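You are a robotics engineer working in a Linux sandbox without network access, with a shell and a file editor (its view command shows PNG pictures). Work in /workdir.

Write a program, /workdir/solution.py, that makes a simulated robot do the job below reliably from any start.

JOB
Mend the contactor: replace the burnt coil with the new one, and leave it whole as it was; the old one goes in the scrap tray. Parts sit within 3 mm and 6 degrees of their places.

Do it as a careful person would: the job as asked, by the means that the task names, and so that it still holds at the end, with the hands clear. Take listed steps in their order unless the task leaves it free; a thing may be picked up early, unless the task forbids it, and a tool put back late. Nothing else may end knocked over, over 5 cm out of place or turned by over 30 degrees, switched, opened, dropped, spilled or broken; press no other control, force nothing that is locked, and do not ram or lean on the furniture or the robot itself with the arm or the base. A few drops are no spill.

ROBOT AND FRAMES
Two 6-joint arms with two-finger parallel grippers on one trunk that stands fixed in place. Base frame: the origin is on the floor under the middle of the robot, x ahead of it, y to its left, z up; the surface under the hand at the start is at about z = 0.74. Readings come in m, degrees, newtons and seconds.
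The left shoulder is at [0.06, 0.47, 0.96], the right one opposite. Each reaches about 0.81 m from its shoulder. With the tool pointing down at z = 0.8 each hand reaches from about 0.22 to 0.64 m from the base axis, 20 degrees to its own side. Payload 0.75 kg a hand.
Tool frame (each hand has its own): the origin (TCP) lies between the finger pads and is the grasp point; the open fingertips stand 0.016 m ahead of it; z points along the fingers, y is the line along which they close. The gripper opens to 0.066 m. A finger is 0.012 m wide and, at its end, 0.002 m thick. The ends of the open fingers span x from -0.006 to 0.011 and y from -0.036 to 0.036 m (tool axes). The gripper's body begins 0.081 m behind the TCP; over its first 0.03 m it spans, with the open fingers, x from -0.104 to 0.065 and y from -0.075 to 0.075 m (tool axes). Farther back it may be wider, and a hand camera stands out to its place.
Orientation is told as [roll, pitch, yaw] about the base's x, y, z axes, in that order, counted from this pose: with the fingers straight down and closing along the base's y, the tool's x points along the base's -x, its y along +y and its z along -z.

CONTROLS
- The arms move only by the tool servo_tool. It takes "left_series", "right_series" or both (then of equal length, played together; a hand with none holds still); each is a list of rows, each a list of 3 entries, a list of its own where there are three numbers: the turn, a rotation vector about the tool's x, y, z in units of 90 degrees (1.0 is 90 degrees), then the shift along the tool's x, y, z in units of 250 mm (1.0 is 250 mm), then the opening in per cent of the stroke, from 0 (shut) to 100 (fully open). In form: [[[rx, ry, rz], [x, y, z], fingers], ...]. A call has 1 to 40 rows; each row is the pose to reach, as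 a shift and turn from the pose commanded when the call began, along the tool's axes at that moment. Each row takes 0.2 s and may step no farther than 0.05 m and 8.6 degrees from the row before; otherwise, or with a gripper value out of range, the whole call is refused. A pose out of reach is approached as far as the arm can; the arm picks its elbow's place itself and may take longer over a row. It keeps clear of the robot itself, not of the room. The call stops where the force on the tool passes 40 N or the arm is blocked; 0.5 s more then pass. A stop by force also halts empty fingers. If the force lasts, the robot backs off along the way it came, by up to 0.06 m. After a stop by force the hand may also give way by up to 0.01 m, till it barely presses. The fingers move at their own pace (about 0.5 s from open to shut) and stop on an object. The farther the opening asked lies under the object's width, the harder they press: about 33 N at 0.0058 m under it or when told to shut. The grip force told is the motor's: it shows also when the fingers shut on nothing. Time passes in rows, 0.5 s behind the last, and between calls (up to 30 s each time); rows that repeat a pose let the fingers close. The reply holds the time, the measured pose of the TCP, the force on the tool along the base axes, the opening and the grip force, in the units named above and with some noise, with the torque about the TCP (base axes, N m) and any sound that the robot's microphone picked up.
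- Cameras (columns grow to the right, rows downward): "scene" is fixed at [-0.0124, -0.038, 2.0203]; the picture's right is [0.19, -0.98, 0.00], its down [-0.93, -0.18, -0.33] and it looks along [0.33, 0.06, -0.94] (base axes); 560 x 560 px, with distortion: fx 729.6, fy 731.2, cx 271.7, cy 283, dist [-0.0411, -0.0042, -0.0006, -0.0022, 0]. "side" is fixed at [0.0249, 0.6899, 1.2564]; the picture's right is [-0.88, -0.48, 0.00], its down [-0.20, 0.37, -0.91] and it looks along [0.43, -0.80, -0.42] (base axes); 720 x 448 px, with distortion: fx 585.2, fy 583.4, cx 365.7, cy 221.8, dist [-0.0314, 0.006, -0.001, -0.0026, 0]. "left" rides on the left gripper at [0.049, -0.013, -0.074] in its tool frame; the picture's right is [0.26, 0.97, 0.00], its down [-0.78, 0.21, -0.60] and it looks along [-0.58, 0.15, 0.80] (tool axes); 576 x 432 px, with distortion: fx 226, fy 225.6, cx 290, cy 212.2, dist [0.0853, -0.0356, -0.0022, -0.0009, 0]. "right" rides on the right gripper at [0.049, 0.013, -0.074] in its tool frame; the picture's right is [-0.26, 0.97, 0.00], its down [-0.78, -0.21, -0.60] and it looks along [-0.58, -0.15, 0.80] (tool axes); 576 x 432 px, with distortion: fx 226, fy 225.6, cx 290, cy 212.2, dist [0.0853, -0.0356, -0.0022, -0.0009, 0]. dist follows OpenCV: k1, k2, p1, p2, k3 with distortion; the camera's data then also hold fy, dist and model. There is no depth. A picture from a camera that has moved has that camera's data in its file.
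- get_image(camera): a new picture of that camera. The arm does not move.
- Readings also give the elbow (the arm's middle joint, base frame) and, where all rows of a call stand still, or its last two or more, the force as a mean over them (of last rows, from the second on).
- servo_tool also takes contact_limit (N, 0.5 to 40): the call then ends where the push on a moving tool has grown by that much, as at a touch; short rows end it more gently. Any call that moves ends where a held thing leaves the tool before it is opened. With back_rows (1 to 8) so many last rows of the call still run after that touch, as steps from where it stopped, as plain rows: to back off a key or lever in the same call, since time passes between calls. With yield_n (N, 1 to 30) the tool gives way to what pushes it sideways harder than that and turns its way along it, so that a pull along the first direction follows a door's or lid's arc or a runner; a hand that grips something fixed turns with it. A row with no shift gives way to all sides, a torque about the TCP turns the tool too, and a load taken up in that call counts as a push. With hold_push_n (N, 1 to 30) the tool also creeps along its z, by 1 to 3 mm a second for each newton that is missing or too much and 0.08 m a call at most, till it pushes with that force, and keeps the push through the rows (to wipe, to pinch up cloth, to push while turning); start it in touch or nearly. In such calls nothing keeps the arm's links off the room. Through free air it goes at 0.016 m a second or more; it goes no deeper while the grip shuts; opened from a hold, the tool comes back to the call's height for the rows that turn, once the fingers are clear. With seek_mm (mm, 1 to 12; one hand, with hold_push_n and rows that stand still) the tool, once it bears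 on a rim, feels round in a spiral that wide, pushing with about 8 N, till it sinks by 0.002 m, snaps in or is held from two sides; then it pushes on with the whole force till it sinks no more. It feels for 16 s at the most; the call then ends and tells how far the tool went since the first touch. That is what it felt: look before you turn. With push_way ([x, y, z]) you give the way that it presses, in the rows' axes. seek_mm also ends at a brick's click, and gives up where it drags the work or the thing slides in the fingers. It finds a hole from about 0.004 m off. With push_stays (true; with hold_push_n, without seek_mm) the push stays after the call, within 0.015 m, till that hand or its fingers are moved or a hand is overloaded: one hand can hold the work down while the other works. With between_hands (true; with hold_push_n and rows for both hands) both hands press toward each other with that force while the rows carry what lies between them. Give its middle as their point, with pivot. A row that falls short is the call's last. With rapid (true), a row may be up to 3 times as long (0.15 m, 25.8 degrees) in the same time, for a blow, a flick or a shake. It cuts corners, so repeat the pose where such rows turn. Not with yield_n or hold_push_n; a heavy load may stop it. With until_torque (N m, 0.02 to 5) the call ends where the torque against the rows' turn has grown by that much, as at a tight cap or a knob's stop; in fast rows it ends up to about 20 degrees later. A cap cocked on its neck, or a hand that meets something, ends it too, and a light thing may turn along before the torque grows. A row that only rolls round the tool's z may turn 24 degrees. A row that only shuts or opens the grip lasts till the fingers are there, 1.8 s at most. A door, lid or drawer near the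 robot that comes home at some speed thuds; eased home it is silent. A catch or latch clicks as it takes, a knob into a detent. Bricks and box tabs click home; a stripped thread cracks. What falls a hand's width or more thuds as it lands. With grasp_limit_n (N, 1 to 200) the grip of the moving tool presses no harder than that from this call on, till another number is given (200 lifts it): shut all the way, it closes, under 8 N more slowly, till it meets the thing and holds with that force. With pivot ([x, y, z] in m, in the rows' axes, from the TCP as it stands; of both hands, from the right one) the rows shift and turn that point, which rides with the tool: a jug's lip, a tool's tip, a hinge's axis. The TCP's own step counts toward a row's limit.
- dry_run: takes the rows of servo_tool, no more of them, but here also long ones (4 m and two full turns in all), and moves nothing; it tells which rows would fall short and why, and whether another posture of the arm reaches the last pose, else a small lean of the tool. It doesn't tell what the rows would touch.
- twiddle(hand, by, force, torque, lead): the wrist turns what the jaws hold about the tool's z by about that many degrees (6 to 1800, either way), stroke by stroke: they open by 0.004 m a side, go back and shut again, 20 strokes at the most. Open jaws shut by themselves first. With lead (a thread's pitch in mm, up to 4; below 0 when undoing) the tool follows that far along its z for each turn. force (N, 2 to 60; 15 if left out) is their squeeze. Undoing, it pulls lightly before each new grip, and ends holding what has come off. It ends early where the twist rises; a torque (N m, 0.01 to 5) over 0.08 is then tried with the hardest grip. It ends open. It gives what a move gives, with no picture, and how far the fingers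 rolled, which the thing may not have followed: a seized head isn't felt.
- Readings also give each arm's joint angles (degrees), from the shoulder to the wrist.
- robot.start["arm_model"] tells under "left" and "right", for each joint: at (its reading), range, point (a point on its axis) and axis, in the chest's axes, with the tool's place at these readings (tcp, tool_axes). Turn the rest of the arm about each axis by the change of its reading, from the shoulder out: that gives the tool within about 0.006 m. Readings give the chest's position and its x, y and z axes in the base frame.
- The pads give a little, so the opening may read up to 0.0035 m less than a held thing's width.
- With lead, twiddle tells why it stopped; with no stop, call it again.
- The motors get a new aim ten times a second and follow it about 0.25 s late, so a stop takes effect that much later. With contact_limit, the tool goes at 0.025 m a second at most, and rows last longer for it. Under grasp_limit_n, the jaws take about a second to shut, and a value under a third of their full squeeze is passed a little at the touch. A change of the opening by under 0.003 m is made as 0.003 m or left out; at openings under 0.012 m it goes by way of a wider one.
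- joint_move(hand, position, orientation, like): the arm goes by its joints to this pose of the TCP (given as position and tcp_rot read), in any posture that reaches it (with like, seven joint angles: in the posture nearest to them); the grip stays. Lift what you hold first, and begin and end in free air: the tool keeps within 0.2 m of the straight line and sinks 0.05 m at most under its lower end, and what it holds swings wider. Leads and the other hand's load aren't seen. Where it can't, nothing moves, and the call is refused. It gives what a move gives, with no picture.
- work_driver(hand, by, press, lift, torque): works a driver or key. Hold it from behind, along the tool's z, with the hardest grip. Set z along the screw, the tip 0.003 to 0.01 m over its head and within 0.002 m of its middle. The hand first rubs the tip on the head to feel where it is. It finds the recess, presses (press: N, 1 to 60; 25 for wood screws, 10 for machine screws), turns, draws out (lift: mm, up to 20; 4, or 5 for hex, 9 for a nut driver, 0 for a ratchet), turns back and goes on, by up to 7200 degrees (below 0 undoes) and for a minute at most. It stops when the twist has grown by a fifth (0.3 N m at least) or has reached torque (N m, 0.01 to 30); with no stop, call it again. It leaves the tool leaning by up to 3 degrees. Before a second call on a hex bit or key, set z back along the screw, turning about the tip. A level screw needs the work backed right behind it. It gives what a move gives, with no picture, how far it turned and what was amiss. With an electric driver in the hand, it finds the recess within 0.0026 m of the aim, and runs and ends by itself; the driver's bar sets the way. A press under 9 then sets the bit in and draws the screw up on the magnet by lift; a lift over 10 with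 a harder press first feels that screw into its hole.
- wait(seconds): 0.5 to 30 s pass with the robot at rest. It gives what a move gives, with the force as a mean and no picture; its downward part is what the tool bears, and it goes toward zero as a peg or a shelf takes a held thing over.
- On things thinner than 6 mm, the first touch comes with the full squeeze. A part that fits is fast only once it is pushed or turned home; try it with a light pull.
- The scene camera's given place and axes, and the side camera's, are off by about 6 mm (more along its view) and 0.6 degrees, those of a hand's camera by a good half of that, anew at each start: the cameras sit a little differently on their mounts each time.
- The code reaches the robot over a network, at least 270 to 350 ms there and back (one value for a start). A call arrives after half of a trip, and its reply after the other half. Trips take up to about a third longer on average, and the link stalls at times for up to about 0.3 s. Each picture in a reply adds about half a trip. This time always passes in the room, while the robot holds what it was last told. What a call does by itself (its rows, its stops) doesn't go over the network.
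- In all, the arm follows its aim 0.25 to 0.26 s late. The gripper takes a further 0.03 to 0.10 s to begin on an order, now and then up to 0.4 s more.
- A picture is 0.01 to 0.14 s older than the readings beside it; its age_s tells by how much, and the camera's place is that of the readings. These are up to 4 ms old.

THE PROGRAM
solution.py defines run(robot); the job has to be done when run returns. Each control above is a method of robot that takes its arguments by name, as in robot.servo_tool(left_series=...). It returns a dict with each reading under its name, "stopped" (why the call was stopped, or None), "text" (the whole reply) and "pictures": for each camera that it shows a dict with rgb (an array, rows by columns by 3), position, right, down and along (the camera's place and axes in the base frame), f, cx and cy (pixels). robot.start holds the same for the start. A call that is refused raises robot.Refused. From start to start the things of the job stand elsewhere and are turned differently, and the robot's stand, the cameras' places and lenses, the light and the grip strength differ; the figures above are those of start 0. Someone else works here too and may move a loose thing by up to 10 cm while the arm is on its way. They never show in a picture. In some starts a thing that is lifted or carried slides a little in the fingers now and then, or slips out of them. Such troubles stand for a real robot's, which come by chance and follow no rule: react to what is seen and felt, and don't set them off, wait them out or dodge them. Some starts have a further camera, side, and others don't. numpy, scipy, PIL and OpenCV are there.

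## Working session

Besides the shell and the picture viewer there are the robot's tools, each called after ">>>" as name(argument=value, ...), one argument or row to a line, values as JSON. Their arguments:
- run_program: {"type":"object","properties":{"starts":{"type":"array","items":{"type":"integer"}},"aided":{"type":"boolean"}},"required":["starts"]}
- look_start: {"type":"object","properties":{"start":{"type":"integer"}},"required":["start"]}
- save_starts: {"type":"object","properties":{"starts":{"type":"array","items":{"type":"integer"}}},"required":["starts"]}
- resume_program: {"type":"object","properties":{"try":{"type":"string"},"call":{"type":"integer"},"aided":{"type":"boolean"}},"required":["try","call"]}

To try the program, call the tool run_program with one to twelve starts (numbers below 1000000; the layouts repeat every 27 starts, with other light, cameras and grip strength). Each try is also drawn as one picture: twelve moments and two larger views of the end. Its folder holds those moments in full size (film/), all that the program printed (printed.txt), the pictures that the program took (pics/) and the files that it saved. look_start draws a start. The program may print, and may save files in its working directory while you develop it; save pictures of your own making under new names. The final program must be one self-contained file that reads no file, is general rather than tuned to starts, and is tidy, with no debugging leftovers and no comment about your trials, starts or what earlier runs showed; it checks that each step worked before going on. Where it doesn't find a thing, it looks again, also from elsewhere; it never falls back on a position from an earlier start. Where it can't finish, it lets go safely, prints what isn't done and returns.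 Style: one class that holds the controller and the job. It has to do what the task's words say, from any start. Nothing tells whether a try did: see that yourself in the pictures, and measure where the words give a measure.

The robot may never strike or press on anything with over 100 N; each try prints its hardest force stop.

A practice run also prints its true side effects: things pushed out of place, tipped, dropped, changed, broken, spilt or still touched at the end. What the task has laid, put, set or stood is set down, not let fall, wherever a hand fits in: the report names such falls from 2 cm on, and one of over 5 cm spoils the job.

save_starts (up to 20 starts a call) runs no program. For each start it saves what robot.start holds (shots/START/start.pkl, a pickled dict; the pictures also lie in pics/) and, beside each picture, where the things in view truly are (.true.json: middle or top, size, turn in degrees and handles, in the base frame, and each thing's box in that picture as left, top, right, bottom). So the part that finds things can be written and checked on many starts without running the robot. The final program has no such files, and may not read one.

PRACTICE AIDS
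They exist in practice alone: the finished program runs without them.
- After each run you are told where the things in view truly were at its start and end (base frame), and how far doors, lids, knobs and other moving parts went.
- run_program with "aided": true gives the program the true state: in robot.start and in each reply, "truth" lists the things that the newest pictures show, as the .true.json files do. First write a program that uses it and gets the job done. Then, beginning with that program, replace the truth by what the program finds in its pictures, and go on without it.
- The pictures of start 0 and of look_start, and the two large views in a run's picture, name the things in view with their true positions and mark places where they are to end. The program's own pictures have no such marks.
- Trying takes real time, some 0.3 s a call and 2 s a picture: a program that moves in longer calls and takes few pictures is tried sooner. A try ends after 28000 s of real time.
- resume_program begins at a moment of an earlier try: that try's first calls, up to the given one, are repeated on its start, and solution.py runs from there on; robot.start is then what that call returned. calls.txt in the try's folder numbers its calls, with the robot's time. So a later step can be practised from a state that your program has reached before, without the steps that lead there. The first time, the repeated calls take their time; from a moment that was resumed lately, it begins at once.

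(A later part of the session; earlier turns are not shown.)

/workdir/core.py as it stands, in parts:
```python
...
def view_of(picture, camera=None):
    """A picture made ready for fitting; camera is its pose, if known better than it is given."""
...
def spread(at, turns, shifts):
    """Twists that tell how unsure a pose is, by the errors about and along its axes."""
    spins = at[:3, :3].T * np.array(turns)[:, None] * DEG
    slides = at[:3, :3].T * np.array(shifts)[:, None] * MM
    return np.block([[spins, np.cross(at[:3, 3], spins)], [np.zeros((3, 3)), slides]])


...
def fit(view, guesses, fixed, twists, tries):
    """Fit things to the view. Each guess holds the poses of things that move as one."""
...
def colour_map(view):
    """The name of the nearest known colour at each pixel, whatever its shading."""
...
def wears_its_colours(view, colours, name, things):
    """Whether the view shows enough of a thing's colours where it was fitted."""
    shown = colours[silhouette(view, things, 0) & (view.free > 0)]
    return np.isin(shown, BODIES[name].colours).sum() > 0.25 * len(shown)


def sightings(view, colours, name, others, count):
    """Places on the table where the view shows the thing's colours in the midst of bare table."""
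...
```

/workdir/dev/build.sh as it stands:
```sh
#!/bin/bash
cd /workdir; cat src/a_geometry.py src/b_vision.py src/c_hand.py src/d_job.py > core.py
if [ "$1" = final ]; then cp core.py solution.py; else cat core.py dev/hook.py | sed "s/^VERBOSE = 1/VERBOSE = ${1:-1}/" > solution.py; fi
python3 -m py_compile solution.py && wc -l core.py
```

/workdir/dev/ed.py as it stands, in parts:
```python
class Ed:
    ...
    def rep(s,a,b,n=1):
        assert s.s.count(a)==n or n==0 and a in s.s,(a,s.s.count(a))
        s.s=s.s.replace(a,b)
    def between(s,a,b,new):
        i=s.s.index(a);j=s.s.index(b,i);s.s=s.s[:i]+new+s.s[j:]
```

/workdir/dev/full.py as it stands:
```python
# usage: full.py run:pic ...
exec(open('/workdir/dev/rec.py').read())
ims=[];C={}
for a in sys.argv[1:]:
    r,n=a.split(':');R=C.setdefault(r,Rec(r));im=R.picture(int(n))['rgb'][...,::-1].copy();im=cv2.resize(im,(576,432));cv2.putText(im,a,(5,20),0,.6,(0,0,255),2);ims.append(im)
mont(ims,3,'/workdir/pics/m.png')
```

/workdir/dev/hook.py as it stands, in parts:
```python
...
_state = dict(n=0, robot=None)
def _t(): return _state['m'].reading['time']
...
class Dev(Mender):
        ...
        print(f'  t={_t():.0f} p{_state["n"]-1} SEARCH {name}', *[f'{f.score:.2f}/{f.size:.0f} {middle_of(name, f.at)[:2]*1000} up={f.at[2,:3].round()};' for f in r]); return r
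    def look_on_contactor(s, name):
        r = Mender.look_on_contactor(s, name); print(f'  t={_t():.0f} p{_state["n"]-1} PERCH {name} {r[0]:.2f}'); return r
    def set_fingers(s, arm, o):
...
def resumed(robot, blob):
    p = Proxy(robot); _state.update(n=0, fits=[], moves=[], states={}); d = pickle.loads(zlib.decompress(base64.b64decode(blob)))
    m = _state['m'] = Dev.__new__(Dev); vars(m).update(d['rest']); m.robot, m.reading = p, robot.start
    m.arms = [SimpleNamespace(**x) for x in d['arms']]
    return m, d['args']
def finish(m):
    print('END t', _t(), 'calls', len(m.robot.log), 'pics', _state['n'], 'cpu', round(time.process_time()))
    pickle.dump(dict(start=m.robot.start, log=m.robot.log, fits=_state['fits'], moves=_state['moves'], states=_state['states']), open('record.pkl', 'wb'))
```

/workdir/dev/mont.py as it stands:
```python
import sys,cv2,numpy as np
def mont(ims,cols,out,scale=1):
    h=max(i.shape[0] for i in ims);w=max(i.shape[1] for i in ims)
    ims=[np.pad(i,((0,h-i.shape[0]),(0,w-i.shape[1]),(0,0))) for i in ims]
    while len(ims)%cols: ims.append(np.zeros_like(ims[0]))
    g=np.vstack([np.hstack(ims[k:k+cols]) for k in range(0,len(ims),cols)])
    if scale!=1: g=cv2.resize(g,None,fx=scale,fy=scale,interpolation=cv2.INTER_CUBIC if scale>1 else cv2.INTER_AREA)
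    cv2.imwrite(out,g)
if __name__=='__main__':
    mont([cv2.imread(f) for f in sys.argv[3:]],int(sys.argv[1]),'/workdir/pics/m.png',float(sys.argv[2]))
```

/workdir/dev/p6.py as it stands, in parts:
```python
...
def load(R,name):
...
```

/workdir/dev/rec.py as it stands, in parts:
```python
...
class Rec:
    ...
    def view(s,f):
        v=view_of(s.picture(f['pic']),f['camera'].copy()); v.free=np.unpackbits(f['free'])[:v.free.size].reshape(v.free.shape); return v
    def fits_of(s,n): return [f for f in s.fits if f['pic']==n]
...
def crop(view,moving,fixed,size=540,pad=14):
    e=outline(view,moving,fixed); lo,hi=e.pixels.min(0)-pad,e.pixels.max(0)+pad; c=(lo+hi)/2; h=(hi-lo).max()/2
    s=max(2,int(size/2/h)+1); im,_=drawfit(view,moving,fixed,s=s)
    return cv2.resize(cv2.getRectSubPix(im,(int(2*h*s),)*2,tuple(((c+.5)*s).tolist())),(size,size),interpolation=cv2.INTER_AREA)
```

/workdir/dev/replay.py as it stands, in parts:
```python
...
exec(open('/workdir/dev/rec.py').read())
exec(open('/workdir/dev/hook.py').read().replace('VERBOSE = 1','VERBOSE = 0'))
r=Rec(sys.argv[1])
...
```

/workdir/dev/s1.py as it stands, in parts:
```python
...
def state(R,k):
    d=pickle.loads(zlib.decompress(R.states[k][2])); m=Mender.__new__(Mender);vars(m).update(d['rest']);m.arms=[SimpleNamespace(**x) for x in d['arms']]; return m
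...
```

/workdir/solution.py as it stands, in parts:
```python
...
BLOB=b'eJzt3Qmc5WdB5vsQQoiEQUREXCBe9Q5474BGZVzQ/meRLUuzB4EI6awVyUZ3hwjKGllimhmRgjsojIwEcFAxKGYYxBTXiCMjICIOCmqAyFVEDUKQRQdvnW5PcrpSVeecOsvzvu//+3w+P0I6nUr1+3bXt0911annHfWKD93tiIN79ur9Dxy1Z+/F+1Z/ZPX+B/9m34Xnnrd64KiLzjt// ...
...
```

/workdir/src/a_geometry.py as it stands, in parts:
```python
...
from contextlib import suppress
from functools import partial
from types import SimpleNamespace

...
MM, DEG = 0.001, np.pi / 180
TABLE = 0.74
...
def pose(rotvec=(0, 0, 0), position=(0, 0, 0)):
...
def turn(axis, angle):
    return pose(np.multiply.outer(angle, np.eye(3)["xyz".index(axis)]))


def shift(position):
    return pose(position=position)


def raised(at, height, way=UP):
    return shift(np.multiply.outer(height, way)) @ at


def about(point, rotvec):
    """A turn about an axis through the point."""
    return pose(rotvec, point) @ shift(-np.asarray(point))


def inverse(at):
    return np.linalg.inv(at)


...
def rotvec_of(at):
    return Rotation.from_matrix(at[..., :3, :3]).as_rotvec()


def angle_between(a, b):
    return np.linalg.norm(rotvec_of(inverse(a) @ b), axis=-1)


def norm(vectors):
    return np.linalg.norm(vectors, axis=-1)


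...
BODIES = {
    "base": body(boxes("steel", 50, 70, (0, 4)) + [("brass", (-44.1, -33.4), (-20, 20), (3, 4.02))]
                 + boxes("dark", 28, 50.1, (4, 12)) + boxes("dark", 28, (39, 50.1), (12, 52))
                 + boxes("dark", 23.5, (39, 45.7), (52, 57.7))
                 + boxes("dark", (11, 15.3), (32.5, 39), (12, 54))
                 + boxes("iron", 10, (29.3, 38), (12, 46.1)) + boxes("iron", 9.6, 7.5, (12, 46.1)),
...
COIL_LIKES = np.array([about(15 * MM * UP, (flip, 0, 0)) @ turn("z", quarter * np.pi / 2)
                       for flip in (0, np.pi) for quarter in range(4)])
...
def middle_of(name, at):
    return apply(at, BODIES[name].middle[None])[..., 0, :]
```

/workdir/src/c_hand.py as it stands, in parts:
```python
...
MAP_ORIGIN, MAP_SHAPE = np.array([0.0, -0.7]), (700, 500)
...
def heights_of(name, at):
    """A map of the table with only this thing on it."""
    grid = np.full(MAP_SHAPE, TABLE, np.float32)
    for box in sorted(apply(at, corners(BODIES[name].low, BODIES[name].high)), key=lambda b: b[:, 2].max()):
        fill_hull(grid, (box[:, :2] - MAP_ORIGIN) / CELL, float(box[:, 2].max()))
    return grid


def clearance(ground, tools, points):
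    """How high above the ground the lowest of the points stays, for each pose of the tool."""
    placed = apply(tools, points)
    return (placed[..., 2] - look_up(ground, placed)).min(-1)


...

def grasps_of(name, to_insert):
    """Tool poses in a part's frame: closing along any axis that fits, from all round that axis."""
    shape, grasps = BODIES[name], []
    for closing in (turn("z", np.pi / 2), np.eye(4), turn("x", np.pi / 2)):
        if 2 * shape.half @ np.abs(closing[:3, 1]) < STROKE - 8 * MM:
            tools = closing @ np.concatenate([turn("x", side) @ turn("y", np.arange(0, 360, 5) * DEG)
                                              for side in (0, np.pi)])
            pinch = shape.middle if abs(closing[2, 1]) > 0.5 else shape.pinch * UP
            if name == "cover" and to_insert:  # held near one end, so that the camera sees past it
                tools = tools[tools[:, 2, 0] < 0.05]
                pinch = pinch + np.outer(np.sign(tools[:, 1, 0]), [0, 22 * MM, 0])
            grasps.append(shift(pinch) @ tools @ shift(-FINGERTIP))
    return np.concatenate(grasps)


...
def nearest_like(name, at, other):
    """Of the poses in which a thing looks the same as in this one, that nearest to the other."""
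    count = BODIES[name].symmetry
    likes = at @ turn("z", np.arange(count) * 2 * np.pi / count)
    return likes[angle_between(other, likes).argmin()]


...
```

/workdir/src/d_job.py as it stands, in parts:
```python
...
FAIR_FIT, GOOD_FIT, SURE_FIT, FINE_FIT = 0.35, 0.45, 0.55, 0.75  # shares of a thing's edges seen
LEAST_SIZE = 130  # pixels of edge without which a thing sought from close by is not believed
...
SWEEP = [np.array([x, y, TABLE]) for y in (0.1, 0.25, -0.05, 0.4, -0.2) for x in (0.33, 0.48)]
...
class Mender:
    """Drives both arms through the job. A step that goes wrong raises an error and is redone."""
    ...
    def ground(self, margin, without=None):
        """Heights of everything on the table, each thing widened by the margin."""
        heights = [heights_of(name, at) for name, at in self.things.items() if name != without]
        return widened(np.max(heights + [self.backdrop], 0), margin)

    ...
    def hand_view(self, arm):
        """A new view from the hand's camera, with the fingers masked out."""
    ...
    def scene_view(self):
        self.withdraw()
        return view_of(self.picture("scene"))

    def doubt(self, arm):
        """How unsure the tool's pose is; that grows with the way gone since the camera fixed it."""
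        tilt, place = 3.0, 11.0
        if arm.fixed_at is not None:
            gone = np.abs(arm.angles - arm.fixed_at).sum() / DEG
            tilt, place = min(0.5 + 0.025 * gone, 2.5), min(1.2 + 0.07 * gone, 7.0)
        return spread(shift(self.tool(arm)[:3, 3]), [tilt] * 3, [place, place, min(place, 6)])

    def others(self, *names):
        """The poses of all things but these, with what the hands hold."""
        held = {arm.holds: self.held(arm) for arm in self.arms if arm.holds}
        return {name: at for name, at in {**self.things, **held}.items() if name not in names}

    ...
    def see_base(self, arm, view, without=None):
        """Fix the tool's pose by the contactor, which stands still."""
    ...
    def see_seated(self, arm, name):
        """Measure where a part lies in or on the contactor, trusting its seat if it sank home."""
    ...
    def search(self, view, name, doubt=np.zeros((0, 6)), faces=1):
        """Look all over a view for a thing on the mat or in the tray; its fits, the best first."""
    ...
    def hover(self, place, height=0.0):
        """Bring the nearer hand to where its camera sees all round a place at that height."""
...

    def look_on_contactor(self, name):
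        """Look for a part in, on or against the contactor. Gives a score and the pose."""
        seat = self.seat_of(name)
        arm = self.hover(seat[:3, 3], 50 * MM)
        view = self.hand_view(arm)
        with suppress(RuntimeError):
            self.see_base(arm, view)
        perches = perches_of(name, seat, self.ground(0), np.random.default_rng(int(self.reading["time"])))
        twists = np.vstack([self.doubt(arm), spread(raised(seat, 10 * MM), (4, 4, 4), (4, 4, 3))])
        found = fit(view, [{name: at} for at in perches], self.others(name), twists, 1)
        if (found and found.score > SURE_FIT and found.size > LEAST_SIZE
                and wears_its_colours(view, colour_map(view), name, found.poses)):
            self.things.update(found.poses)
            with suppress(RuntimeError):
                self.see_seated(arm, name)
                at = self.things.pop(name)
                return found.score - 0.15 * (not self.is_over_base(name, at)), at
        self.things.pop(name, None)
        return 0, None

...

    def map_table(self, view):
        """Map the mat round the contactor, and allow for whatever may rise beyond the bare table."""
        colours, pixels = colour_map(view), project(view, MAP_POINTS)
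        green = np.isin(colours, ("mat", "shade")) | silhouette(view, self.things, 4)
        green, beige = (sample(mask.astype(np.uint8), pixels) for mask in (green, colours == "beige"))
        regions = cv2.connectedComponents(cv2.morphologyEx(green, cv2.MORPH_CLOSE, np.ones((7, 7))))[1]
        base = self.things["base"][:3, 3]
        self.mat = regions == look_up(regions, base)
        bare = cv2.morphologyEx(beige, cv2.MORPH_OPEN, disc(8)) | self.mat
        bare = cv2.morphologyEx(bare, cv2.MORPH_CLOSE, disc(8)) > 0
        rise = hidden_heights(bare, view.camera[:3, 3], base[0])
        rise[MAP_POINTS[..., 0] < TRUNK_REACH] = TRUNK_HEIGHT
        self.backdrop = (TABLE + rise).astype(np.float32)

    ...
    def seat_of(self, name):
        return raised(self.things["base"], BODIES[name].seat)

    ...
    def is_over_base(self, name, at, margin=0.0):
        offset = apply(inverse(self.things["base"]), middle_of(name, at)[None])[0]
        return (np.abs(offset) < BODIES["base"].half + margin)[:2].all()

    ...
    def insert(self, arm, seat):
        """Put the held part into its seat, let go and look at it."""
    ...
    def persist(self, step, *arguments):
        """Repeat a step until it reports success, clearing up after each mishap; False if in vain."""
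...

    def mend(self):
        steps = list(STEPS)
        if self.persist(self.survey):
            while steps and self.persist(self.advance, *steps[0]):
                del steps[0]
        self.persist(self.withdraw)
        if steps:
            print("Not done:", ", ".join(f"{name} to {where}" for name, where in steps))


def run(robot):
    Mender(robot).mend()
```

```bash
cd /workdir && cat dev/rec.py dev/s1.py; grep -v '^     mv\|^   fit\|mount' runs/036_start121/log.txt | sed -n 28,70p | cut -c1-220
```

```text
import sys,pickle,glob,time,json
exec(open('/workdir/core.py').read())
sys.path.insert(0,'/workdir/dev')
from mont import mont
np.set_printoptions(suppress=True,precision=2,linewidth=170)
class Rec:
    def __init__(s,run):
        s.dir=glob.glob(f'/workdir/runs/{run}')[0]; d=pickle.load(open(s.dir+'/record.pkl','rb')); s.__dict__.update(d)
        s.calls=[i for i,c in enumerate(s.log) if c[0]=='get_image']
    def picture(s,n):
        i=s.calls[n]; cam,p=list(s.log[i][2]['pictures'].items())[0]
        if p.get('rgb') is not None: return dict(p,rgb=cv2.imdecode(p['rgb'],1))
        fs=sorted(f for f in glob.glob(s.dir+'/pics/*.png') if not f.split('/')[-1].startswith('000_'))
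        fs.sort(key=lambda f:int(f.split('/')[-1].split('_')[0]))
        return dict(p,rgb=cv2.imread(fs[n])[...,::-1].copy())
    def view(s,f):
        v=view_of(s.picture(f['pic']),f['camera'].copy()); v.free=np.unpackbits(f['free'])[:v.free.size].reshape(v.free.shape); return v
    def fits_of(s,n): return [f for f in s.fits if f['pic']==n]
def drawfit(view,moving,fixed,im=None,s=2,col=(0,255,255)):
    if im is None:
        im=cv2.resize((np.clip((view.tone**2-8)/255,0,1)**.7*255).astype(np.uint8)[...,::-1],None,fx=s,fy=s,interpolation=cv2.INTER_CUBIC)
    e=outline(view,moving,fixed)
    off=np.arange(-1,1.1,.25)
    r=response(view.sharp,e,e.pixels[:,None]+off[:,None]*e.normals[:,None]).max(1) if len(e.pixels) else []
    for u,c,k in zip(e.pixels,e.crease,r): cv2.circle(im,tuple(np.round(((u+.5)*s-.5)*16).astype(int).tolist()),14,(255,0,255) if k<.2 else (255,255,0) if c else col,-1,cv2.LINE_AA,4)
    return im,e
def crop(view,moving,fixed,size=540,pad=14):
    e=outline(view,moving,fixed); lo,hi=e.pixels.min(0)-pad,e.pixels.max(0)+pad; c=(lo+hi)/2; h=(hi-lo).max()/2
    s=max(2,int(size/2/h)+1); im,_=drawfit(view,moving,fixed,s=s)
    return cv2.resize(cv2.getRectSubPix(im,(int(2*h*s),)*2,tuple(((c+.5)*s).tolist())),(size,size),interpolation=cv2.INTER_AREA)
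exec(open('/workdir/dev/rec.py').read())
import zlib
def state(R,k):
    d=pickle.loads(zlib.decompress(R.states[k][2])); m=Mender.__new__(Mender);vars(m).update(d['rest']);m.arms=[SimpleNamespace(**x) for x in d['arms']]; return m
if __name__=='__main__':
  R=Rec('028_start79'); print({k:v[:2] for k,v in R.states.items()})
  m=state(R,22) if 22 in R.states else state(R,sorted(R.states)[2]); name='cover'; ims=[]
  print(list(m.things), m.lost)
  for pic in (3,6):
    f=R.fits_of(pic)[0]; v=R.view(f); t0=time.time(); seat=m.seat_of(name)
    P=perches_of(name,seat,m.ground(0),np.random.default_rng(0)); t1=time.time()
    tw=np.vstack([f['twists'][:6],spread(raised(seat,0.01),(4,4,4),(4,4,3))])
    g=fit(v,[{name:p} for p in P],m.others(name),tw,1); t2=time.time()
    d=inverse(seat)@g.poses[name]; print(g.score,g.size,g.index,d[:3,3]*1000,rotvec_of(d)/DEG,t1-t0,t2-t1)
    ims.append(crop(v,g.poses,m.others(name)))
  mont(ims,2,'/workdir/pics/m.png')
  t=234 p21 SEARCH burnt coil 0.41/191 [296.   133.97] up=[-1.  0.  0.]; 0.40/99 [279.5  135.81] up=[ 0. -1.  0.]; 0.39/223 [296.   119.38] up=[-1.  0.  0.];
  t=251 p22 SEARCH burnt coil 0.46/132 [582.1   71.51] up=[ 0. -1.  0.]; 0.45/156 [579.2  255.23] up=[-1.  0.  0.]; 0.41/156 [584.68 258.59] up=[-1.  0.  0.]; 0.30/147 [546.28  53.98] up=[-1.  0.  0.];
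  t=267 p23 SEARCH burnt coil 0.44/104 [603.47  54.35] up=[-1.  0.  0.]; 0.38/91 [556.47  71.67] up=[0. 1. 0.];
  t=284 p24 SEARCH burnt coil
  t=302 p25 SEARCH burnt coil 0.43/132 [543.27  48.74] up=[-1.  0.  0.]; 0.32/42 [724.32 425.57] up=[0. 1. 0.]; 0.22/209 [295.48 -47.14] up=[ 0. -1.  0.]; 0.25/246 [294.24 -59.43] up=[-1.  0.  0.];
  t=320 p26 SEARCH burnt coil 0.51/147 [559.71  56.  ] up=[ 0. -1.  0.]; 0.36/95 [748.11 156.2 ] up=[-1.  0.  0.]; 0.32/42 [ 509.31 -241.45] up=[0. 1. 0.];
  t=340 p27 SEARCH burnt coil 0.53/98 [514.47 498.85] up=[0. 1. 0.]; 0.41/157 [722.68 351.86] up=[1. 0. 0.]; 0.37/172 [277.13 353.7 ] up=[-1.  0.  0.];
  t=352 p28 SEARCH burnt coil 0.64/119 [619.82 504.33] up=[0. 1. 0.]; 0.26/82 [746.75 338.38] up=[-1.  0.  0.]; 0.19/122 [676.62 346.61] up=[ 0. -1.  0.];
  t=365 p29 SEARCH burnt coil 0.52/158 [544.99  30.52] up=[ 0. -1.  0.]; 0.22/218 [ 285.87 -161.12] up=[0. 1. 0.];
  t=385 p30 SEARCH burnt coil 0.37/247 [ 442.98 -242.26] up=[-1.  0.  0.];
Trouble: the burnt coil was not found.
  t=405 p31 SEARCH burnt coil 0.43/89 [341.97 476.83] up=[0. 0. 1.]; 0.36/62 [705.3  510.82] up=[0. 0. 1.]; 0.21/154 [635.74 510.95] up=[0. 0. 1.];
  t=411 p32 PERCH burnt coil 0.00
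  t=422 p33 SEARCH burnt coil 0.45/201 [411.13 484.27] up=[0. 1. 0.]; 0.15/43 [717.2  317.69] up=[0. 1. 0.];
  t=436 p34 SEARCH burnt coil 0.35/157 [561.48  77.41] up=[-1.  0.  0.]; 0.30/154 [521.65 135.1 ] up=[-1.  0.  0.]; 0.26/112 [544.98 131.23] up=[0. 1. 0.]; 0.23/129 [559.82  62.3 ] up=[-1.  0.  0.];
  t=452 p35 SEARCH burnt coil 0.20/168 [695.09 327.  ] up=[0. 1. 0.];
  t=467 p36 SEARCH burnt coil 0.21/140 [662.76 319.26] up=[1. 0. 0.]; 0.17/206 [691.81 330.03] up=[-1.  0.  0.];
  t=484 p37 SEARCH burnt coil 0.50/133 [279.05 132.46] up=[-1.  0.  0.]; 0.49/132 [279.05 132.5 ] up=[-1.  0.  0.]; 0.47/152 [280.72 133.66] up=[-1.  0.  0.]; 0.39/44 [553.88  73.46] up=[-1.  0.  0.];
  t=500 p38 SEARCH burnt coil 0.42/115 [581.73 266.66] up=[-1.  0.  0.]; 0.42/167 [578.92 254.76] up=[-1.  0.  0.]; 0.40/151 [517.12  97.17] up=[0. 1. 0.]; 0.36/133 [555.25  70.42] up=[0. 1. 0.];
  t=514 p39 SEARCH burnt coil 0.48/107 [549.6  140.72] up=[-1.  0.  0.]; 0.37/66 [547.09  71.06] up=[0. 1. 0.];
  t=530 p40 SEARCH burnt coil 0.39/92 [772.08  97.64] up=[0. 1. 0.];
  t=545 p41 SEARCH burnt coil 0.69/27 [714.   412.92] up=[0. 1. 0.]; 0.40/130 [544.73  47.98] up=[-1.  0.  0.]; 0.22/239 [295.41 -58.82] up=[ 0. -1.  0.]; 0.22/255 [295.21 -48.21] up=[-1.  0.  0.];
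  t=562 p42 SEARCH burnt coil 0.50/145 [559.33  55.32] up=[ 0. -1.  0.];
  t=582 p43 SEARCH burnt coil 0.67/103 [522.16 508.77] up=[1. 0. 0.]; 0.41/155 [277.54 352.72] up=[1. 0. 0.]; 0.35/143 [718.12 353.63] up=[-1.  0.  0.];
  t=593 p44 SEARCH burnt coil 0.67/104 [632.78 509.88] up=[1. 0. 0.]; 0.19/75 [742.9  332.79] up=[1. 0. 0.]; 0.21/131 [681.2  347.54] up=[-1.  0.  0.];
  t=606 p45 SEARCH burnt coil 0.52/158 [548.09  34.94] up=[ 0. -1.  0.]; 0.15/112 [ 287.18 -262.31] up=[ 0. -1.  0.];
  t=622 p46 SEARCH burnt coil 0.35/218 [ 444.1  -238.99] up=[0. 1. 0.]; 0.28/189 [ 444.86 -237.58] up=[1. 0. 0.];
Trouble: the burnt coil was not found.
  t=640 p47 SEARCH burnt coil 0.43/143 [351.58 472.75] up=[0. 0. 1.]; 0.36/62 [705.41 510.87] up=[0. 0. 1.]; 0.20/154 [624.66 510.08] up=[0. 0. 1.];
  t=646 p48 PERCH burnt coil 0.00
  t=656 p49 SEARCH burnt coil 0.40/239 [410.35 492.99] up=[0. 0. 1.]; 0.38/195 [429.64 493.01] up=[0. 1. 0.]; 0.21/56 [732.71 337.69] up=[0. 1. 0.];
  t=669 p50 SEARCH burnt coil 0.35/159 [545.06  91.25] up=[1. 0. 0.]; 0.34/196 [538.82  94.07] up=[-1.  0.  0.]; 0.26/130 [527.82 132.49] up=[ 0. -1.  0.]; 0.27/184 [554.26  68.56] up=[0. 1. 0.];
  t=685 p51 SEARCH burnt coil 0.10/145 [690.71 326.2 ] up=[0. 1. 0.]; 0.15/180 [696.58 327.87] up=[0. 1. 0.];
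  t=699 p52 SEARCH burnt coil 0.26/148 [661.89 320.68] up=[1. 0. 0.]; 0.23/144 [662.53 318.67] up=[1. 0. 0.]; 0.18/181 [691.99 329.87] up=[1. 0. 0.];
  t=716 p53 SEARCH burnt coil 0.51/131 [279.   130.94] up=[-1.  0.  0.]; 0.50/146 [280.75 133.09] up=[-1.  0.  0.]; 0.37/193 [294.52 121.22] up=[1. 0. 0.]; 0.29/56 [549.08  70.76] up=[0. 1. 0.];
  t=732 p54 SEARCH burnt coil 0.46/144 [583.71 257.92] up=[-1.  0.  0.]; 0.45/102 [576.18 260.49] up=[ 0. -1.  0.]; 0.42/176 [516.09  99.03] up=[1. 0. 0.]; 0.34/136 [556.01  70.11] up=[0. 1. 0.];
  t=746 p55 SEARCH burnt coil 0.39/82 [550.67  76.82] up=[1. 0. 0.]; 0.13/189 [390.01 387.87] up=[ 0. -1.  0.]; 0.20/271 [364.41 372.54] up=[ 0. -1.  0.];
  t=763 p56 SEARCH burnt coil
  t=781 p57 SEARCH burnt coil 0.63/28 [717.02 416.14] up=[0. 1. 0.]; 0.40/131 [542.48  47.08] up=[-1.  0.  0.]; 0.23/225 [295.19 -61.48] up=[0. 1. 0.]; 0.21/206 [296.27 -40.95] up=[0. 1. 0.];
  t=798 p58 SEARCH burnt coil 0.51/140 [554.38  49.75] up=[1. 0. 0.]; 0.34/46 [ 508.73 -243.6 ] up=[0. 1. 0.];
  t=817 p59 SEARCH burnt coil 0.68/90 [516.41 508.27] up=[0. 1. 0.]; 0.42/170 [719.8  351.93] up=[0. 1. 0.]; 0.36/180 [275.81 338.98] up=[-1.  0.  0.];
  t=829 p60 SEARCH burnt coil 0.55/128 [618.86 495.87] up=[-1.  0.  0.]; 0.25/90 [713.59 341.22] up=[-1.  0.  0.]; 0.19/122 [673.75 347.38] up=[ 0. -1.  0.];
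  t=841 p61 SEARCH burnt coil 0.46/172 [559.69  48.77] up=[ 0. -1.  0.]; 0.47/102 [ 283.68 -252.35] up=[1. 0. 0.]; 0.65/28 [711.42 466.71] up=[-1.  0.  0.];
```

```bash
cd /workdir && python3 dev/full.py 036_start121:15 036_start121:18 036_start121:22 036_start121:25
```

```text
(no output)
```

View /workdir/pics/m.png

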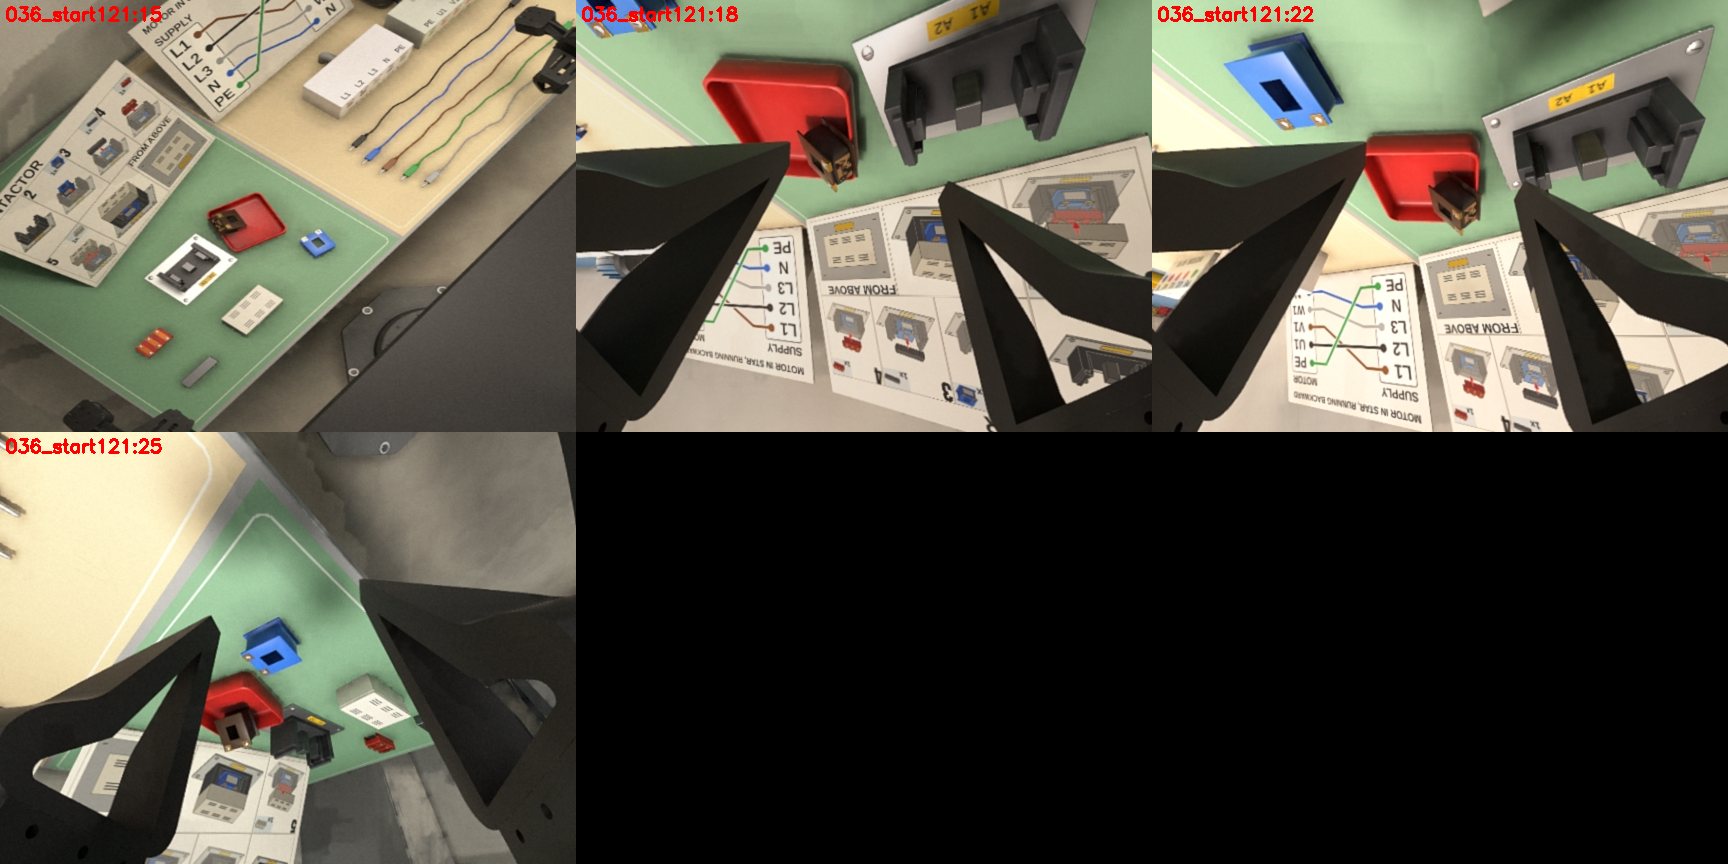

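```bash
cd /workdir && dev/build.sh 2 && cat > dev/so2.py <<'EOF'
exec(open('/workdir/dev/s1.py').read().split("if __name__")[0])
S=pickle.load(open('dev/so.pkl','rb'))
def ground_of(fixed):
    return np.max([heights_of(n,a) for n,a in fixed.items() if a[2,3]<0.9]+[np.full(MAP_SHAPE,TABLE,np.float32)],0)
def tumbles(name,place,ground,dice,count,sig):
    shape=BODIES[name]
    poses=pose(Rotation.random(count,random_state=dice).as_rotvec(),place+dice.normal(size=(count,3))*sig)@shift(-shape.middle)
    return raised(poses,-clearance(ground,poses,shape.points[::3]))
def err(name,a,b):
    likes=COIL_LIKES if 'coil' in name else np.array([about(BODIES[name].middle,(f,0,0))@turn('z',q*np.pi) for f in ((0,np.pi) if name=='armature' else (0,)) for q in (0,1)])
    return norm(middle_of(name,a)-middle_of(name,b))*1000, angle_between(a,b@likes).min()/DEG
if __name__=='__main__':
  N=int(sys.argv[1]); sig=float(sys.argv[2]); off=float(sys.argv[3]); rot=float(sys.argv[4]); dice=np.random.default_rng(1); ok=0
  for s in S[::2]:
    v=view_of(s['picture'],s['camera'].copy()); v.free=np.unpackbits(s['free'])[:v.free.size].reshape(v.free.shape)
    name=s['name']; a=dice.uniform(0,6.3); place=middle_of(name,s['at'])+off*MM*np.array([np.cos(a),np.sin(a),0])
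    t0=time.time(); P=tumbles(name,place,ground_of(s['fixed']),dice,N,sig*MM*.5)
    g=fit(v,[{name:p} for p in P],s['fixed'],spread(shift(place),[rot]*3,(sig,sig,8)),1)
    e=err(name,g.poses[name],s['at']); good=e[0]<12 and e[1]<8; ok+=good
    print(s['run'],s['pic'],name,f'true {s["score"]:.2f} got {g.score:.2f}/{g.size:.0f} err {e[0]:.0f} {e[1]:.0f}','OK' if good else '--',f'{time.time()-t0:.0f}s',flush=True)
  print(ok,'of',len(S[::2]))
EOF
(OMP_NUM_THREADS=1 python3 dev/so2.py 1000 12 15 8 > /tmp/a.txt &  OMP_NUM_THREADS=1 python3 dev/so2.py 500 6 6 8 > /tmp/b.txt; wait); cat /tmp/a.txt /tmp/b.txt
```

```text
1485 core.py
028_start74 4 cover true 0.98 got 0.68/332 err 23 62 -- 36s
028_start74 38 new coil true 0.79 got 0.63/279 err 0 1 OK 25s
028_start75 42 carrier true 0.77 got 0.74/311 err 2 3 OK 22s
028_start79 7 cover true 0.75 got 0.78/227 err 12 17 -- 20s
030_start87 36 carrier true 0.80 got 0.80/320 err 0 1 OK 20s
030_start90 20 burnt coil true 0.87 got 0.73/317 err 2 4 OK 23s
033_start138 22 new coil true 0.87 got 0.69/249 err 3 9 -- 30s
033_start96 34 armature true 0.95 got 0.93/182 err 1 2 OK 17s
033_start99 24 burnt coil true 0.84 got 0.81/139 err 4 1 OK 14s
035_start104 25 new coil true 0.87 got 0.88/361 err 0 0 OK 28s
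035_start106 34 armature true 0.84 got 0.79/202 err 15 18 -- 24s
036_start107 20 burnt coil true 0.87 got 0.83/324 err 1 4 OK 27s
036_start117 20 burnt coil true 0.94 got 0.94/201 err 0 0 OK 24s
036_start119 27 new coil true 0.89 got 0.71/218 err 3 6 OK 23s
10 of 14
028_start74 4 cover true 0.98 got 0.64/303 err 21 94 -- 14s
028_start74 38 new coil true 0.79 got 0.78/271 err 2 1 OK 7s
028_start75 42 carrier true 0.77 got 0.72/260 err 25 129 -- 6s
028_start79 7 cover true 0.75 got 0.75/182 err 18 12 -- 6s
030_start87 36 carrier true 0.80 got 0.80/322 err 1 2 OK 5s
030_start90 20 burnt coil true 0.87 got 0.87/320 err 0 0 OK 7s
033_start138 22 new coil true 0.87 got 0.81/301 err 3 1 OK 7s
033_start96 34 armature true 0.95 got 0.89/199 err 16 66 -- 5s
033_start99 24 burnt coil true 0.84 got 0.65/262 err 8 49 -- 5s
035_start104 25 new coil true 0.87 got 0.85/346 err 2 0 OK 6s
035_start106 34 armature true 0.84 got 0.79/188 err 4 5 OK 6s
036_start107 20 burnt coil true 0.87 got 0.83/409 err 2 5 OK 8s
036_start117 20 burnt coil true 0.94 got 0.93/201 err 0 0 OK 9s
036_start119 27 new coil true 0.89 got 0.62/264 err 2 7 OK 6s
9 of 14
```

```bash
cd /workdir && grep -v '^     mv\|^   fit\|mount' runs/036_start121/log.txt | sed -n 17,28p | cut -c1-220; cat > dev/so3.py <<'EOF'
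exec(open('/workdir/dev/s1.py').read().split("if __name__")[0])
R=Rec('036_start121'); print({k:v[:2] for k,v in list(R.states.items())[:12]})
k=[k for k,v in R.states.items() if v[0]=='recover'][0]; m=state(R,k); name='burnt coil'
print(middle_of(name,m.lost[name]), rotvec_of(m.lost[name])/DEG, m.things['tray'][:3,3], rotvec_of(m.things['tray'])/DEG)
for pic in (15,16,17,18,19): 
    f=R.fits_of(pic); print(pic,len(f),f[0]['camera'][:3,3] if f else None)
EOF
python3 dev/so3.py
```

```text
t=117 call 71 p13 PLAN burnt coil->tray left via=tray up=[0. 0. 1.]>[0. 0. 1.] from [544.91 201.89 780.84] lean 30 span 0.513 roll 89 to [528.19  55.   772.84] lean 30 span 0.526 roll -12
  t=136 descend touch=False e=[-1.78  0.29 -1.82] F=[-9.9, 3.6, 5.8]
  t=141 grip 47.6 F=[-5.6, 0.8, -1.2] skew=[ 0.41 -3.62 -2.01] off=[-6.27  0.08  0.62]
  t=146 call 86 HEARD None STOP stopped in row 18 (left hand): the held thing left the tool; the commanded pose is now the measured one F=[-3.2, 2.2, -2.3] w=0.0
Trouble: the burnt coil left the fingers.
  t=156 p15 SEARCH burnt coil 0.44/142 [347.94 471.56] up=[0. 0. 1.]; 0.34/72 [704.27 510.79] up=[0. 0. 1.]; 0.22/159 [636.83 509.98] up=[0. 0. 1.];
  t=162 p16 PERCH burnt coil 0.00
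  t=174 p17 SEARCH burnt coil 0.50/216 [415.66 483.47] up=[0. 1. 0.]; 0.16/52 [732.74 337.75] up=[0. 1. 0.];
  t=187 p18 SEARCH burnt coil 0.37/106 [583.94  65.79] up=[ 0. -1.  0.]; 0.36/190 [542.84  93.  ] up=[-1.  0.  0.]; 0.27/155 [530.51 133.35] up=[-1.  0.  0.]; 0.25/164 [556.29  68.21] up=[ 0. -1.  0.];
  t=202 p19 SEARCH burnt coil
  t=217 p20 SEARCH burnt coil 0.22/154 [662.97 321.76] up=[1. 0. 0.]; 0.19/198 [679.58 326.39] up=[1. 0. 0.]; 0.18/208 [690.55 331.52] up=[-1.  0.  0.];
  t=234 p21 SEARCH burnt coil 0.41/191 [296.   133.97] up=[-1.  0.  0.]; 0.40/99 [279.5  135.81] up=[ 0. -1.  0.]; 0.39/223 [296.   119.38] up=[-1.  0.  0.];
{3: ('advance', 'cover'), 25: ('advance', 'carrier'), 48: ('advance', 'armature'), 71: ('advance', 'burnt coil'), 86: ('recover', ()), 90: ('advance', 'burnt coil'), 125: ('recover', ()), 128: ('advance', 'burnt coil'), 163: ('recover', ()), 166: ('advance', 'burnt coil'), 201: ('recover', ()), 204: ('advance', 'burnt coil')}
[0.54 0.12 0.84] [ 7.59  1.06 35.02] [0.53 0.05 0.74] [ 0.    0.   68.35]
15 3 [0.32 0.22 2.05]
16 2 [0.44 0.24 0.97]
17 4 [0.3  0.46 0.93]
18 4 [0.43 0.19 0.92]
19 4 [0.54 0.49 0.92]
```

```bash
cd /workdir && cat > dev/so3.py <<'EOF'
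exec(open('/workdir/dev/s1.py').read().split("if __name__")[0])
R=Rec('036_start121')
k=[k for k,v in R.states.items() if v[0]=='recover'][0]; m=state(R,k); name='burnt coil'
def perches_of(name, centre, ground, dice, scatter, n=400):
    shape, perches = BODIES[name], []
    tilts = pose(np.mgrid[-40:41:8, -40:41:8, :1].reshape(3, -1).T * DEG)
    for x, y, yaw, roll in dice.normal(size=(n, 4)) * scatter:
        lying = turn("z", yaw) @ turn("y", round(roll) * np.pi / 2) @ shift(-shape.middle)
        poses = centre @ shift([x, y, 0]) @ tilts @ lying
        gaps = clearance(ground, poses, shape.points[::3])
        perches.append(raised(poses[gaps.argmax()], -gaps.max()))
    return perches
ims=[]
for pic in (18,22,25,26,34):
    f=R.fits_of(pic)[0]; v=R.view(f); others=m.others(name)
    base=fit(v,[{'base':m.things['base']}],m.others('base'),f['twists'][:6],24)
    v.camera=inverse(base.correction)@v.camera
    col=colour_map(v)
    a=sightings(v,col,name,others,3); b=sightings(v,col,name,m.others(name,'tray'),3)
    print(pic,'base',round(base.score,2),np.array(a)[:,:2].ravel()*1000,'|',np.array(b)[:,:2].ravel()*1000)
    for seed in (0,1):
        t0=time.time(); P=perches_of(name,shift(b[0]),m.ground(0),np.random.default_rng(seed),(10*MM,10*MM,np.pi,0.6)); t1=time.time()
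        g=fit(v,[{name:p} for p in P],others,spread(shift(b[0]),(5,5,5),(7,7,4)),1)
        print('  ',f'{g.score:.2f}/{g.size:.0f}',middle_of(name,g.poses[name])*1000,g.poses[name][2,:3],f'{t1-t0:.0f} {time.time()-t1:.0f}',flush=True)
        ims.append(crop(v,g.poses,others,360))
mont(ims,5,'/workdir/pics/m.png')
EOF
python3 dev/so3.py
```

```text
18 base 0.78 [611.66  48.37 555.53 104.98 510.83 122.25] | [589.92  73.47 468.96  48.64 501.05 119.2 ]
   0.50/194 [557.85  75.07 777.74] [-0.71  0.1   0.69] 0 5
   0.56/196 [559.48  73.94 776.51] [-0.12  0.68  0.73] 0 5
22 base 0.7 [ 615.13   55.26  762.84 -105.03  545.18  108.09] | [578.76  76.05 465.04  53.01 492.31 113.63]
   0.57/170 [558.12  72.75 774.47] [-0.02  0.69  0.73] 0 5
   0.63/144 [562.78  70.   770.57] [0.69 0.   0.72] 0 5
25 base 0.66 [673.55 511.22 279.25 -49.57 279.79 -68.34] | [673.55 511.22 279.25 -49.57 279.79 -68.34]
   0.14/44 [679.91 487.1  768.7 ] [-0.    0.03  1.  ] 0 4
   0.14/45 [673.6  493.91 767.58] [0.01 0.05 1.  ] 0 3
26 base 0.49 [ 499.32 -218.83  471.82   -7.71  542.68  -28.61] | [ 499.32 -218.83  465.28    0.15  580.17   68.16]
   0.57/30 [ 505.52 -243.16  771.6 ] [0.01 0.01 1.  ] 0 7
   0.49/33 [ 496.94 -238.59  778.82] [-1.    0.02  0.02] 0 7
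34 base 0.73 [609.92  49.84 532.86 114.62 510.08 122.43] | [590.34  72.59 469.43  48.43 500.39 118.21]
   0.49/200 [558.23  74.49 776.98] [-0.71  0.12  0.69] 0 5
   0.49/202 [560.49  73.18 774.33] [-0.12  0.61  0.78] 0 5
```

View /workdir/pics/m.png

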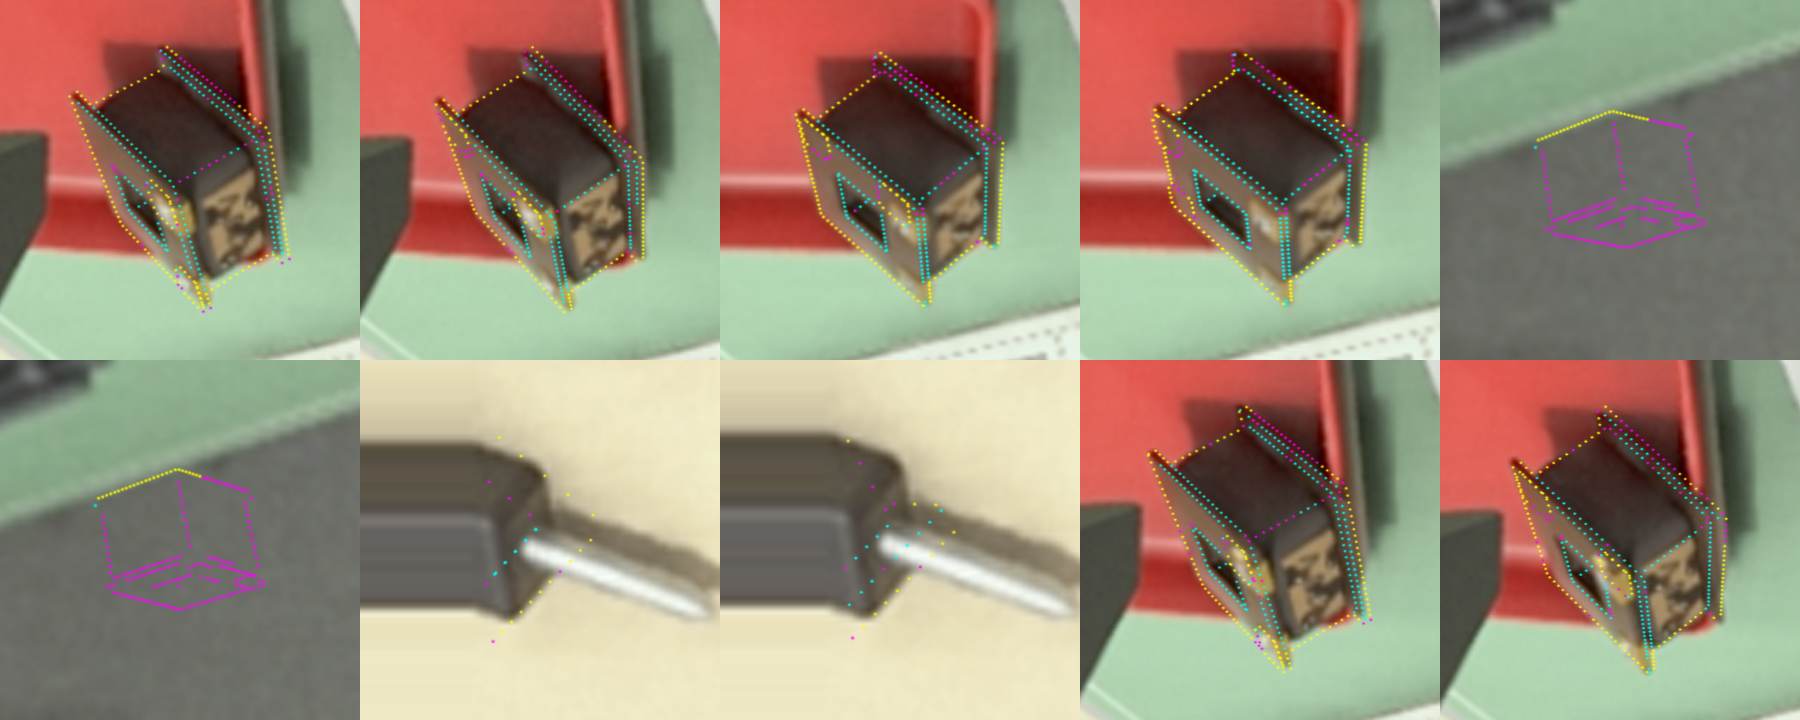

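```bash
cd /workdir && python3 - <<'EOF'
exec(open('/workdir/dev/ed.py').read())
with Ed('src/c_hand.py') as e:
    e.between('def perches_of(','def grasps_of(','''def perches_of(name, centre, scatter, ground, dice):
    """Random poses in which a part may lie round a pose, each tilted till it sits lowest."""
    shape, perches = BODIES[name], []
    tilts = pose(np.mgrid[-40:41:8, -40:41:8, :1].reshape(3, -1).T * DEG)
    for x, y, yaw, roll in dice.normal(size=(400, 4)) * scatter * (MM, MM, DEG, DEG):
        lying = turn("z", yaw) @ turn("y", round(roll * 2 / np.pi) * np.pi / 2) @ shift(-shape.middle)
        poses = centre @ shift([x, y, 0]) @ tilts @ lying
        gaps = clearance(ground, poses, shape.points[::3])
        perches.append(raised(poses[gaps.argmax()], -gaps.max()))
    return perches


''')
with Ed('src/d_job.py') as e:
    e.between('    def look_on_contactor(','    def map_table(','''    def look_aslant(self, place, name):
        """Look round a place for a part in, on or against other things. Gives a score and the pose."""
        arm, seat = self.hover(place, 50 * MM), self.seat_of(name)
        view = self.hand_view(arm)
        with suppress(RuntimeError):
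            self.see_base(arm, view)
        colours, ground = colour_map(view), self.ground(0)
        dice = np.random.default_rng(int(self.reading["time"]))
        perches = [seat] + perches_of(name, seat, (20, 25, 25, 40), ground, dice)
        for spot in sightings(view, colours, name, self.others(name, "tray"), 3):
            if norm((spot - place)[:2]) < 0.12:
                perches += perches_of(name, shift(spot), (10, 10, 180, 55), ground, dice)
        twists = np.vstack([self.doubt(arm), spread(shift(place), (4, 4, 4), (4, 4, 3))])
        found = fit(view, [{name: at} for at in perches], self.others(name), twists, 1)
        if (found and found.score > SURE_FIT and found.size > LEAST_SIZE
                and wears_its_colours(view, colours, name, found.poses)):
            self.things.update(found.poses)
            with suppress(RuntimeError):
                self.see_seated(arm, name)
                at = self.things.pop(name)
                flat = np.abs(at[2, :3]).max() > np.cos(8 * DEG) and not self.is_over_base(name, at)
                return found.score - 0.15 * flat, at  # on the table it is better measured as lying flat
        self.things.pop(name, None)
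        return 0, None

    def find(self, name):
        """Look for a thing at hints, then all over, asking less of its best fit with each look."""
        last, best = self.lost.get(name), (0, None)
        hints = [middle_of(name, found.at) for found in self.search(self.scene_view(), name)]
        hints[1:1] = [] if last is None else [middle_of(name, last)]
        looks = [(self.look_on_table, place) for place in hints + SWEEP]
        if last is not None and name != "tray":
            looks.insert(len(hints), (self.look_aslant, middle_of(name, last)))
            looks.insert(0 if self.is_over_base(name, last, 30 * MM) else len(hints) + 1,
                         (self.look_aslant, middle_of(name, self.seat_of(name))))
        for count, (look, place) in enumerate(looks):
            score, at = best = max(best, look(place, name), key=lambda seen: seen[0])
            if score > max(FINE_FIT - 0.04 * count, GOOD_FIT if name == "tray" else SURE_FIT):
                self.things[name] = nearest_like(name, at, at if last is None else last)
                return
        raise RuntimeError(f"the {name} was not found")

''')
    e.between('    def mend(self):','def run(robot)','''    def mend(self):
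        """Take the steps in turn; a part that is out of the contactor does not hold up the rest."""
        undone = list(STEPS)
        for name, where in STEPS if self.persist(self.survey) else ():
            if self.persist(self.advance, name, where):
                undone.remove((name, where))
            elif where == "seat" or self.is_over_base(name, {**self.lost, **self.things}[name]):
                break
        self.persist(self.withdraw)
        if undone:
            print("Not done:", ", ".join(f"{name} to {where}" for name, where in undone))


''')
with Ed('src/a_geometry.py') as e:
    e.rep('from functools import partial\n','')
with Ed('dev/hook.py') as e:
    e.rep('''    def look_on_contactor(s, name):
        r = Mender.look_on_contactor(s, name); print(f'  t={_t():.0f} p{_state["n"]-1} PERCH {name} {r[0]:.2f}'); return r''','''    def look_aslant(s, place, name):
        r = Mender.look_aslant(s, place, name); print(f'  t={_t():.0f} p{_state["n"]-1} PERCH {name} {place*1000} {r[0]:.2f}'); return r''')
EOF
grep -n partial src/*.py; cat > dev/t15.py <<'EOF'

def run(robot):
    import io, contextlib
    global STEPS
    m, a = resumed(robot, BLOB); buf = io.StringIO()
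    STEPS = STEPS[STEPS.index(a):]; m.survey = lambda: True
    with contextlib.redirect_stdout(buf):
        try: m.mend()
        except Exception: print('CRASH', traceback.format_exc())
        finish(m)
    open('log.txt', 'w').write(buf.getvalue())
    print('\n'.join([l[:90] for l in buf.getvalue().split('\n') if l.startswith(('Trouble', 'Not done', 'END', 'CRASH')) or 'snap' in l][-7:]))
EOF
python3 dev/resume.py 036_start121 90 dev/t15.py 2
```

```text
1493 core.py
```

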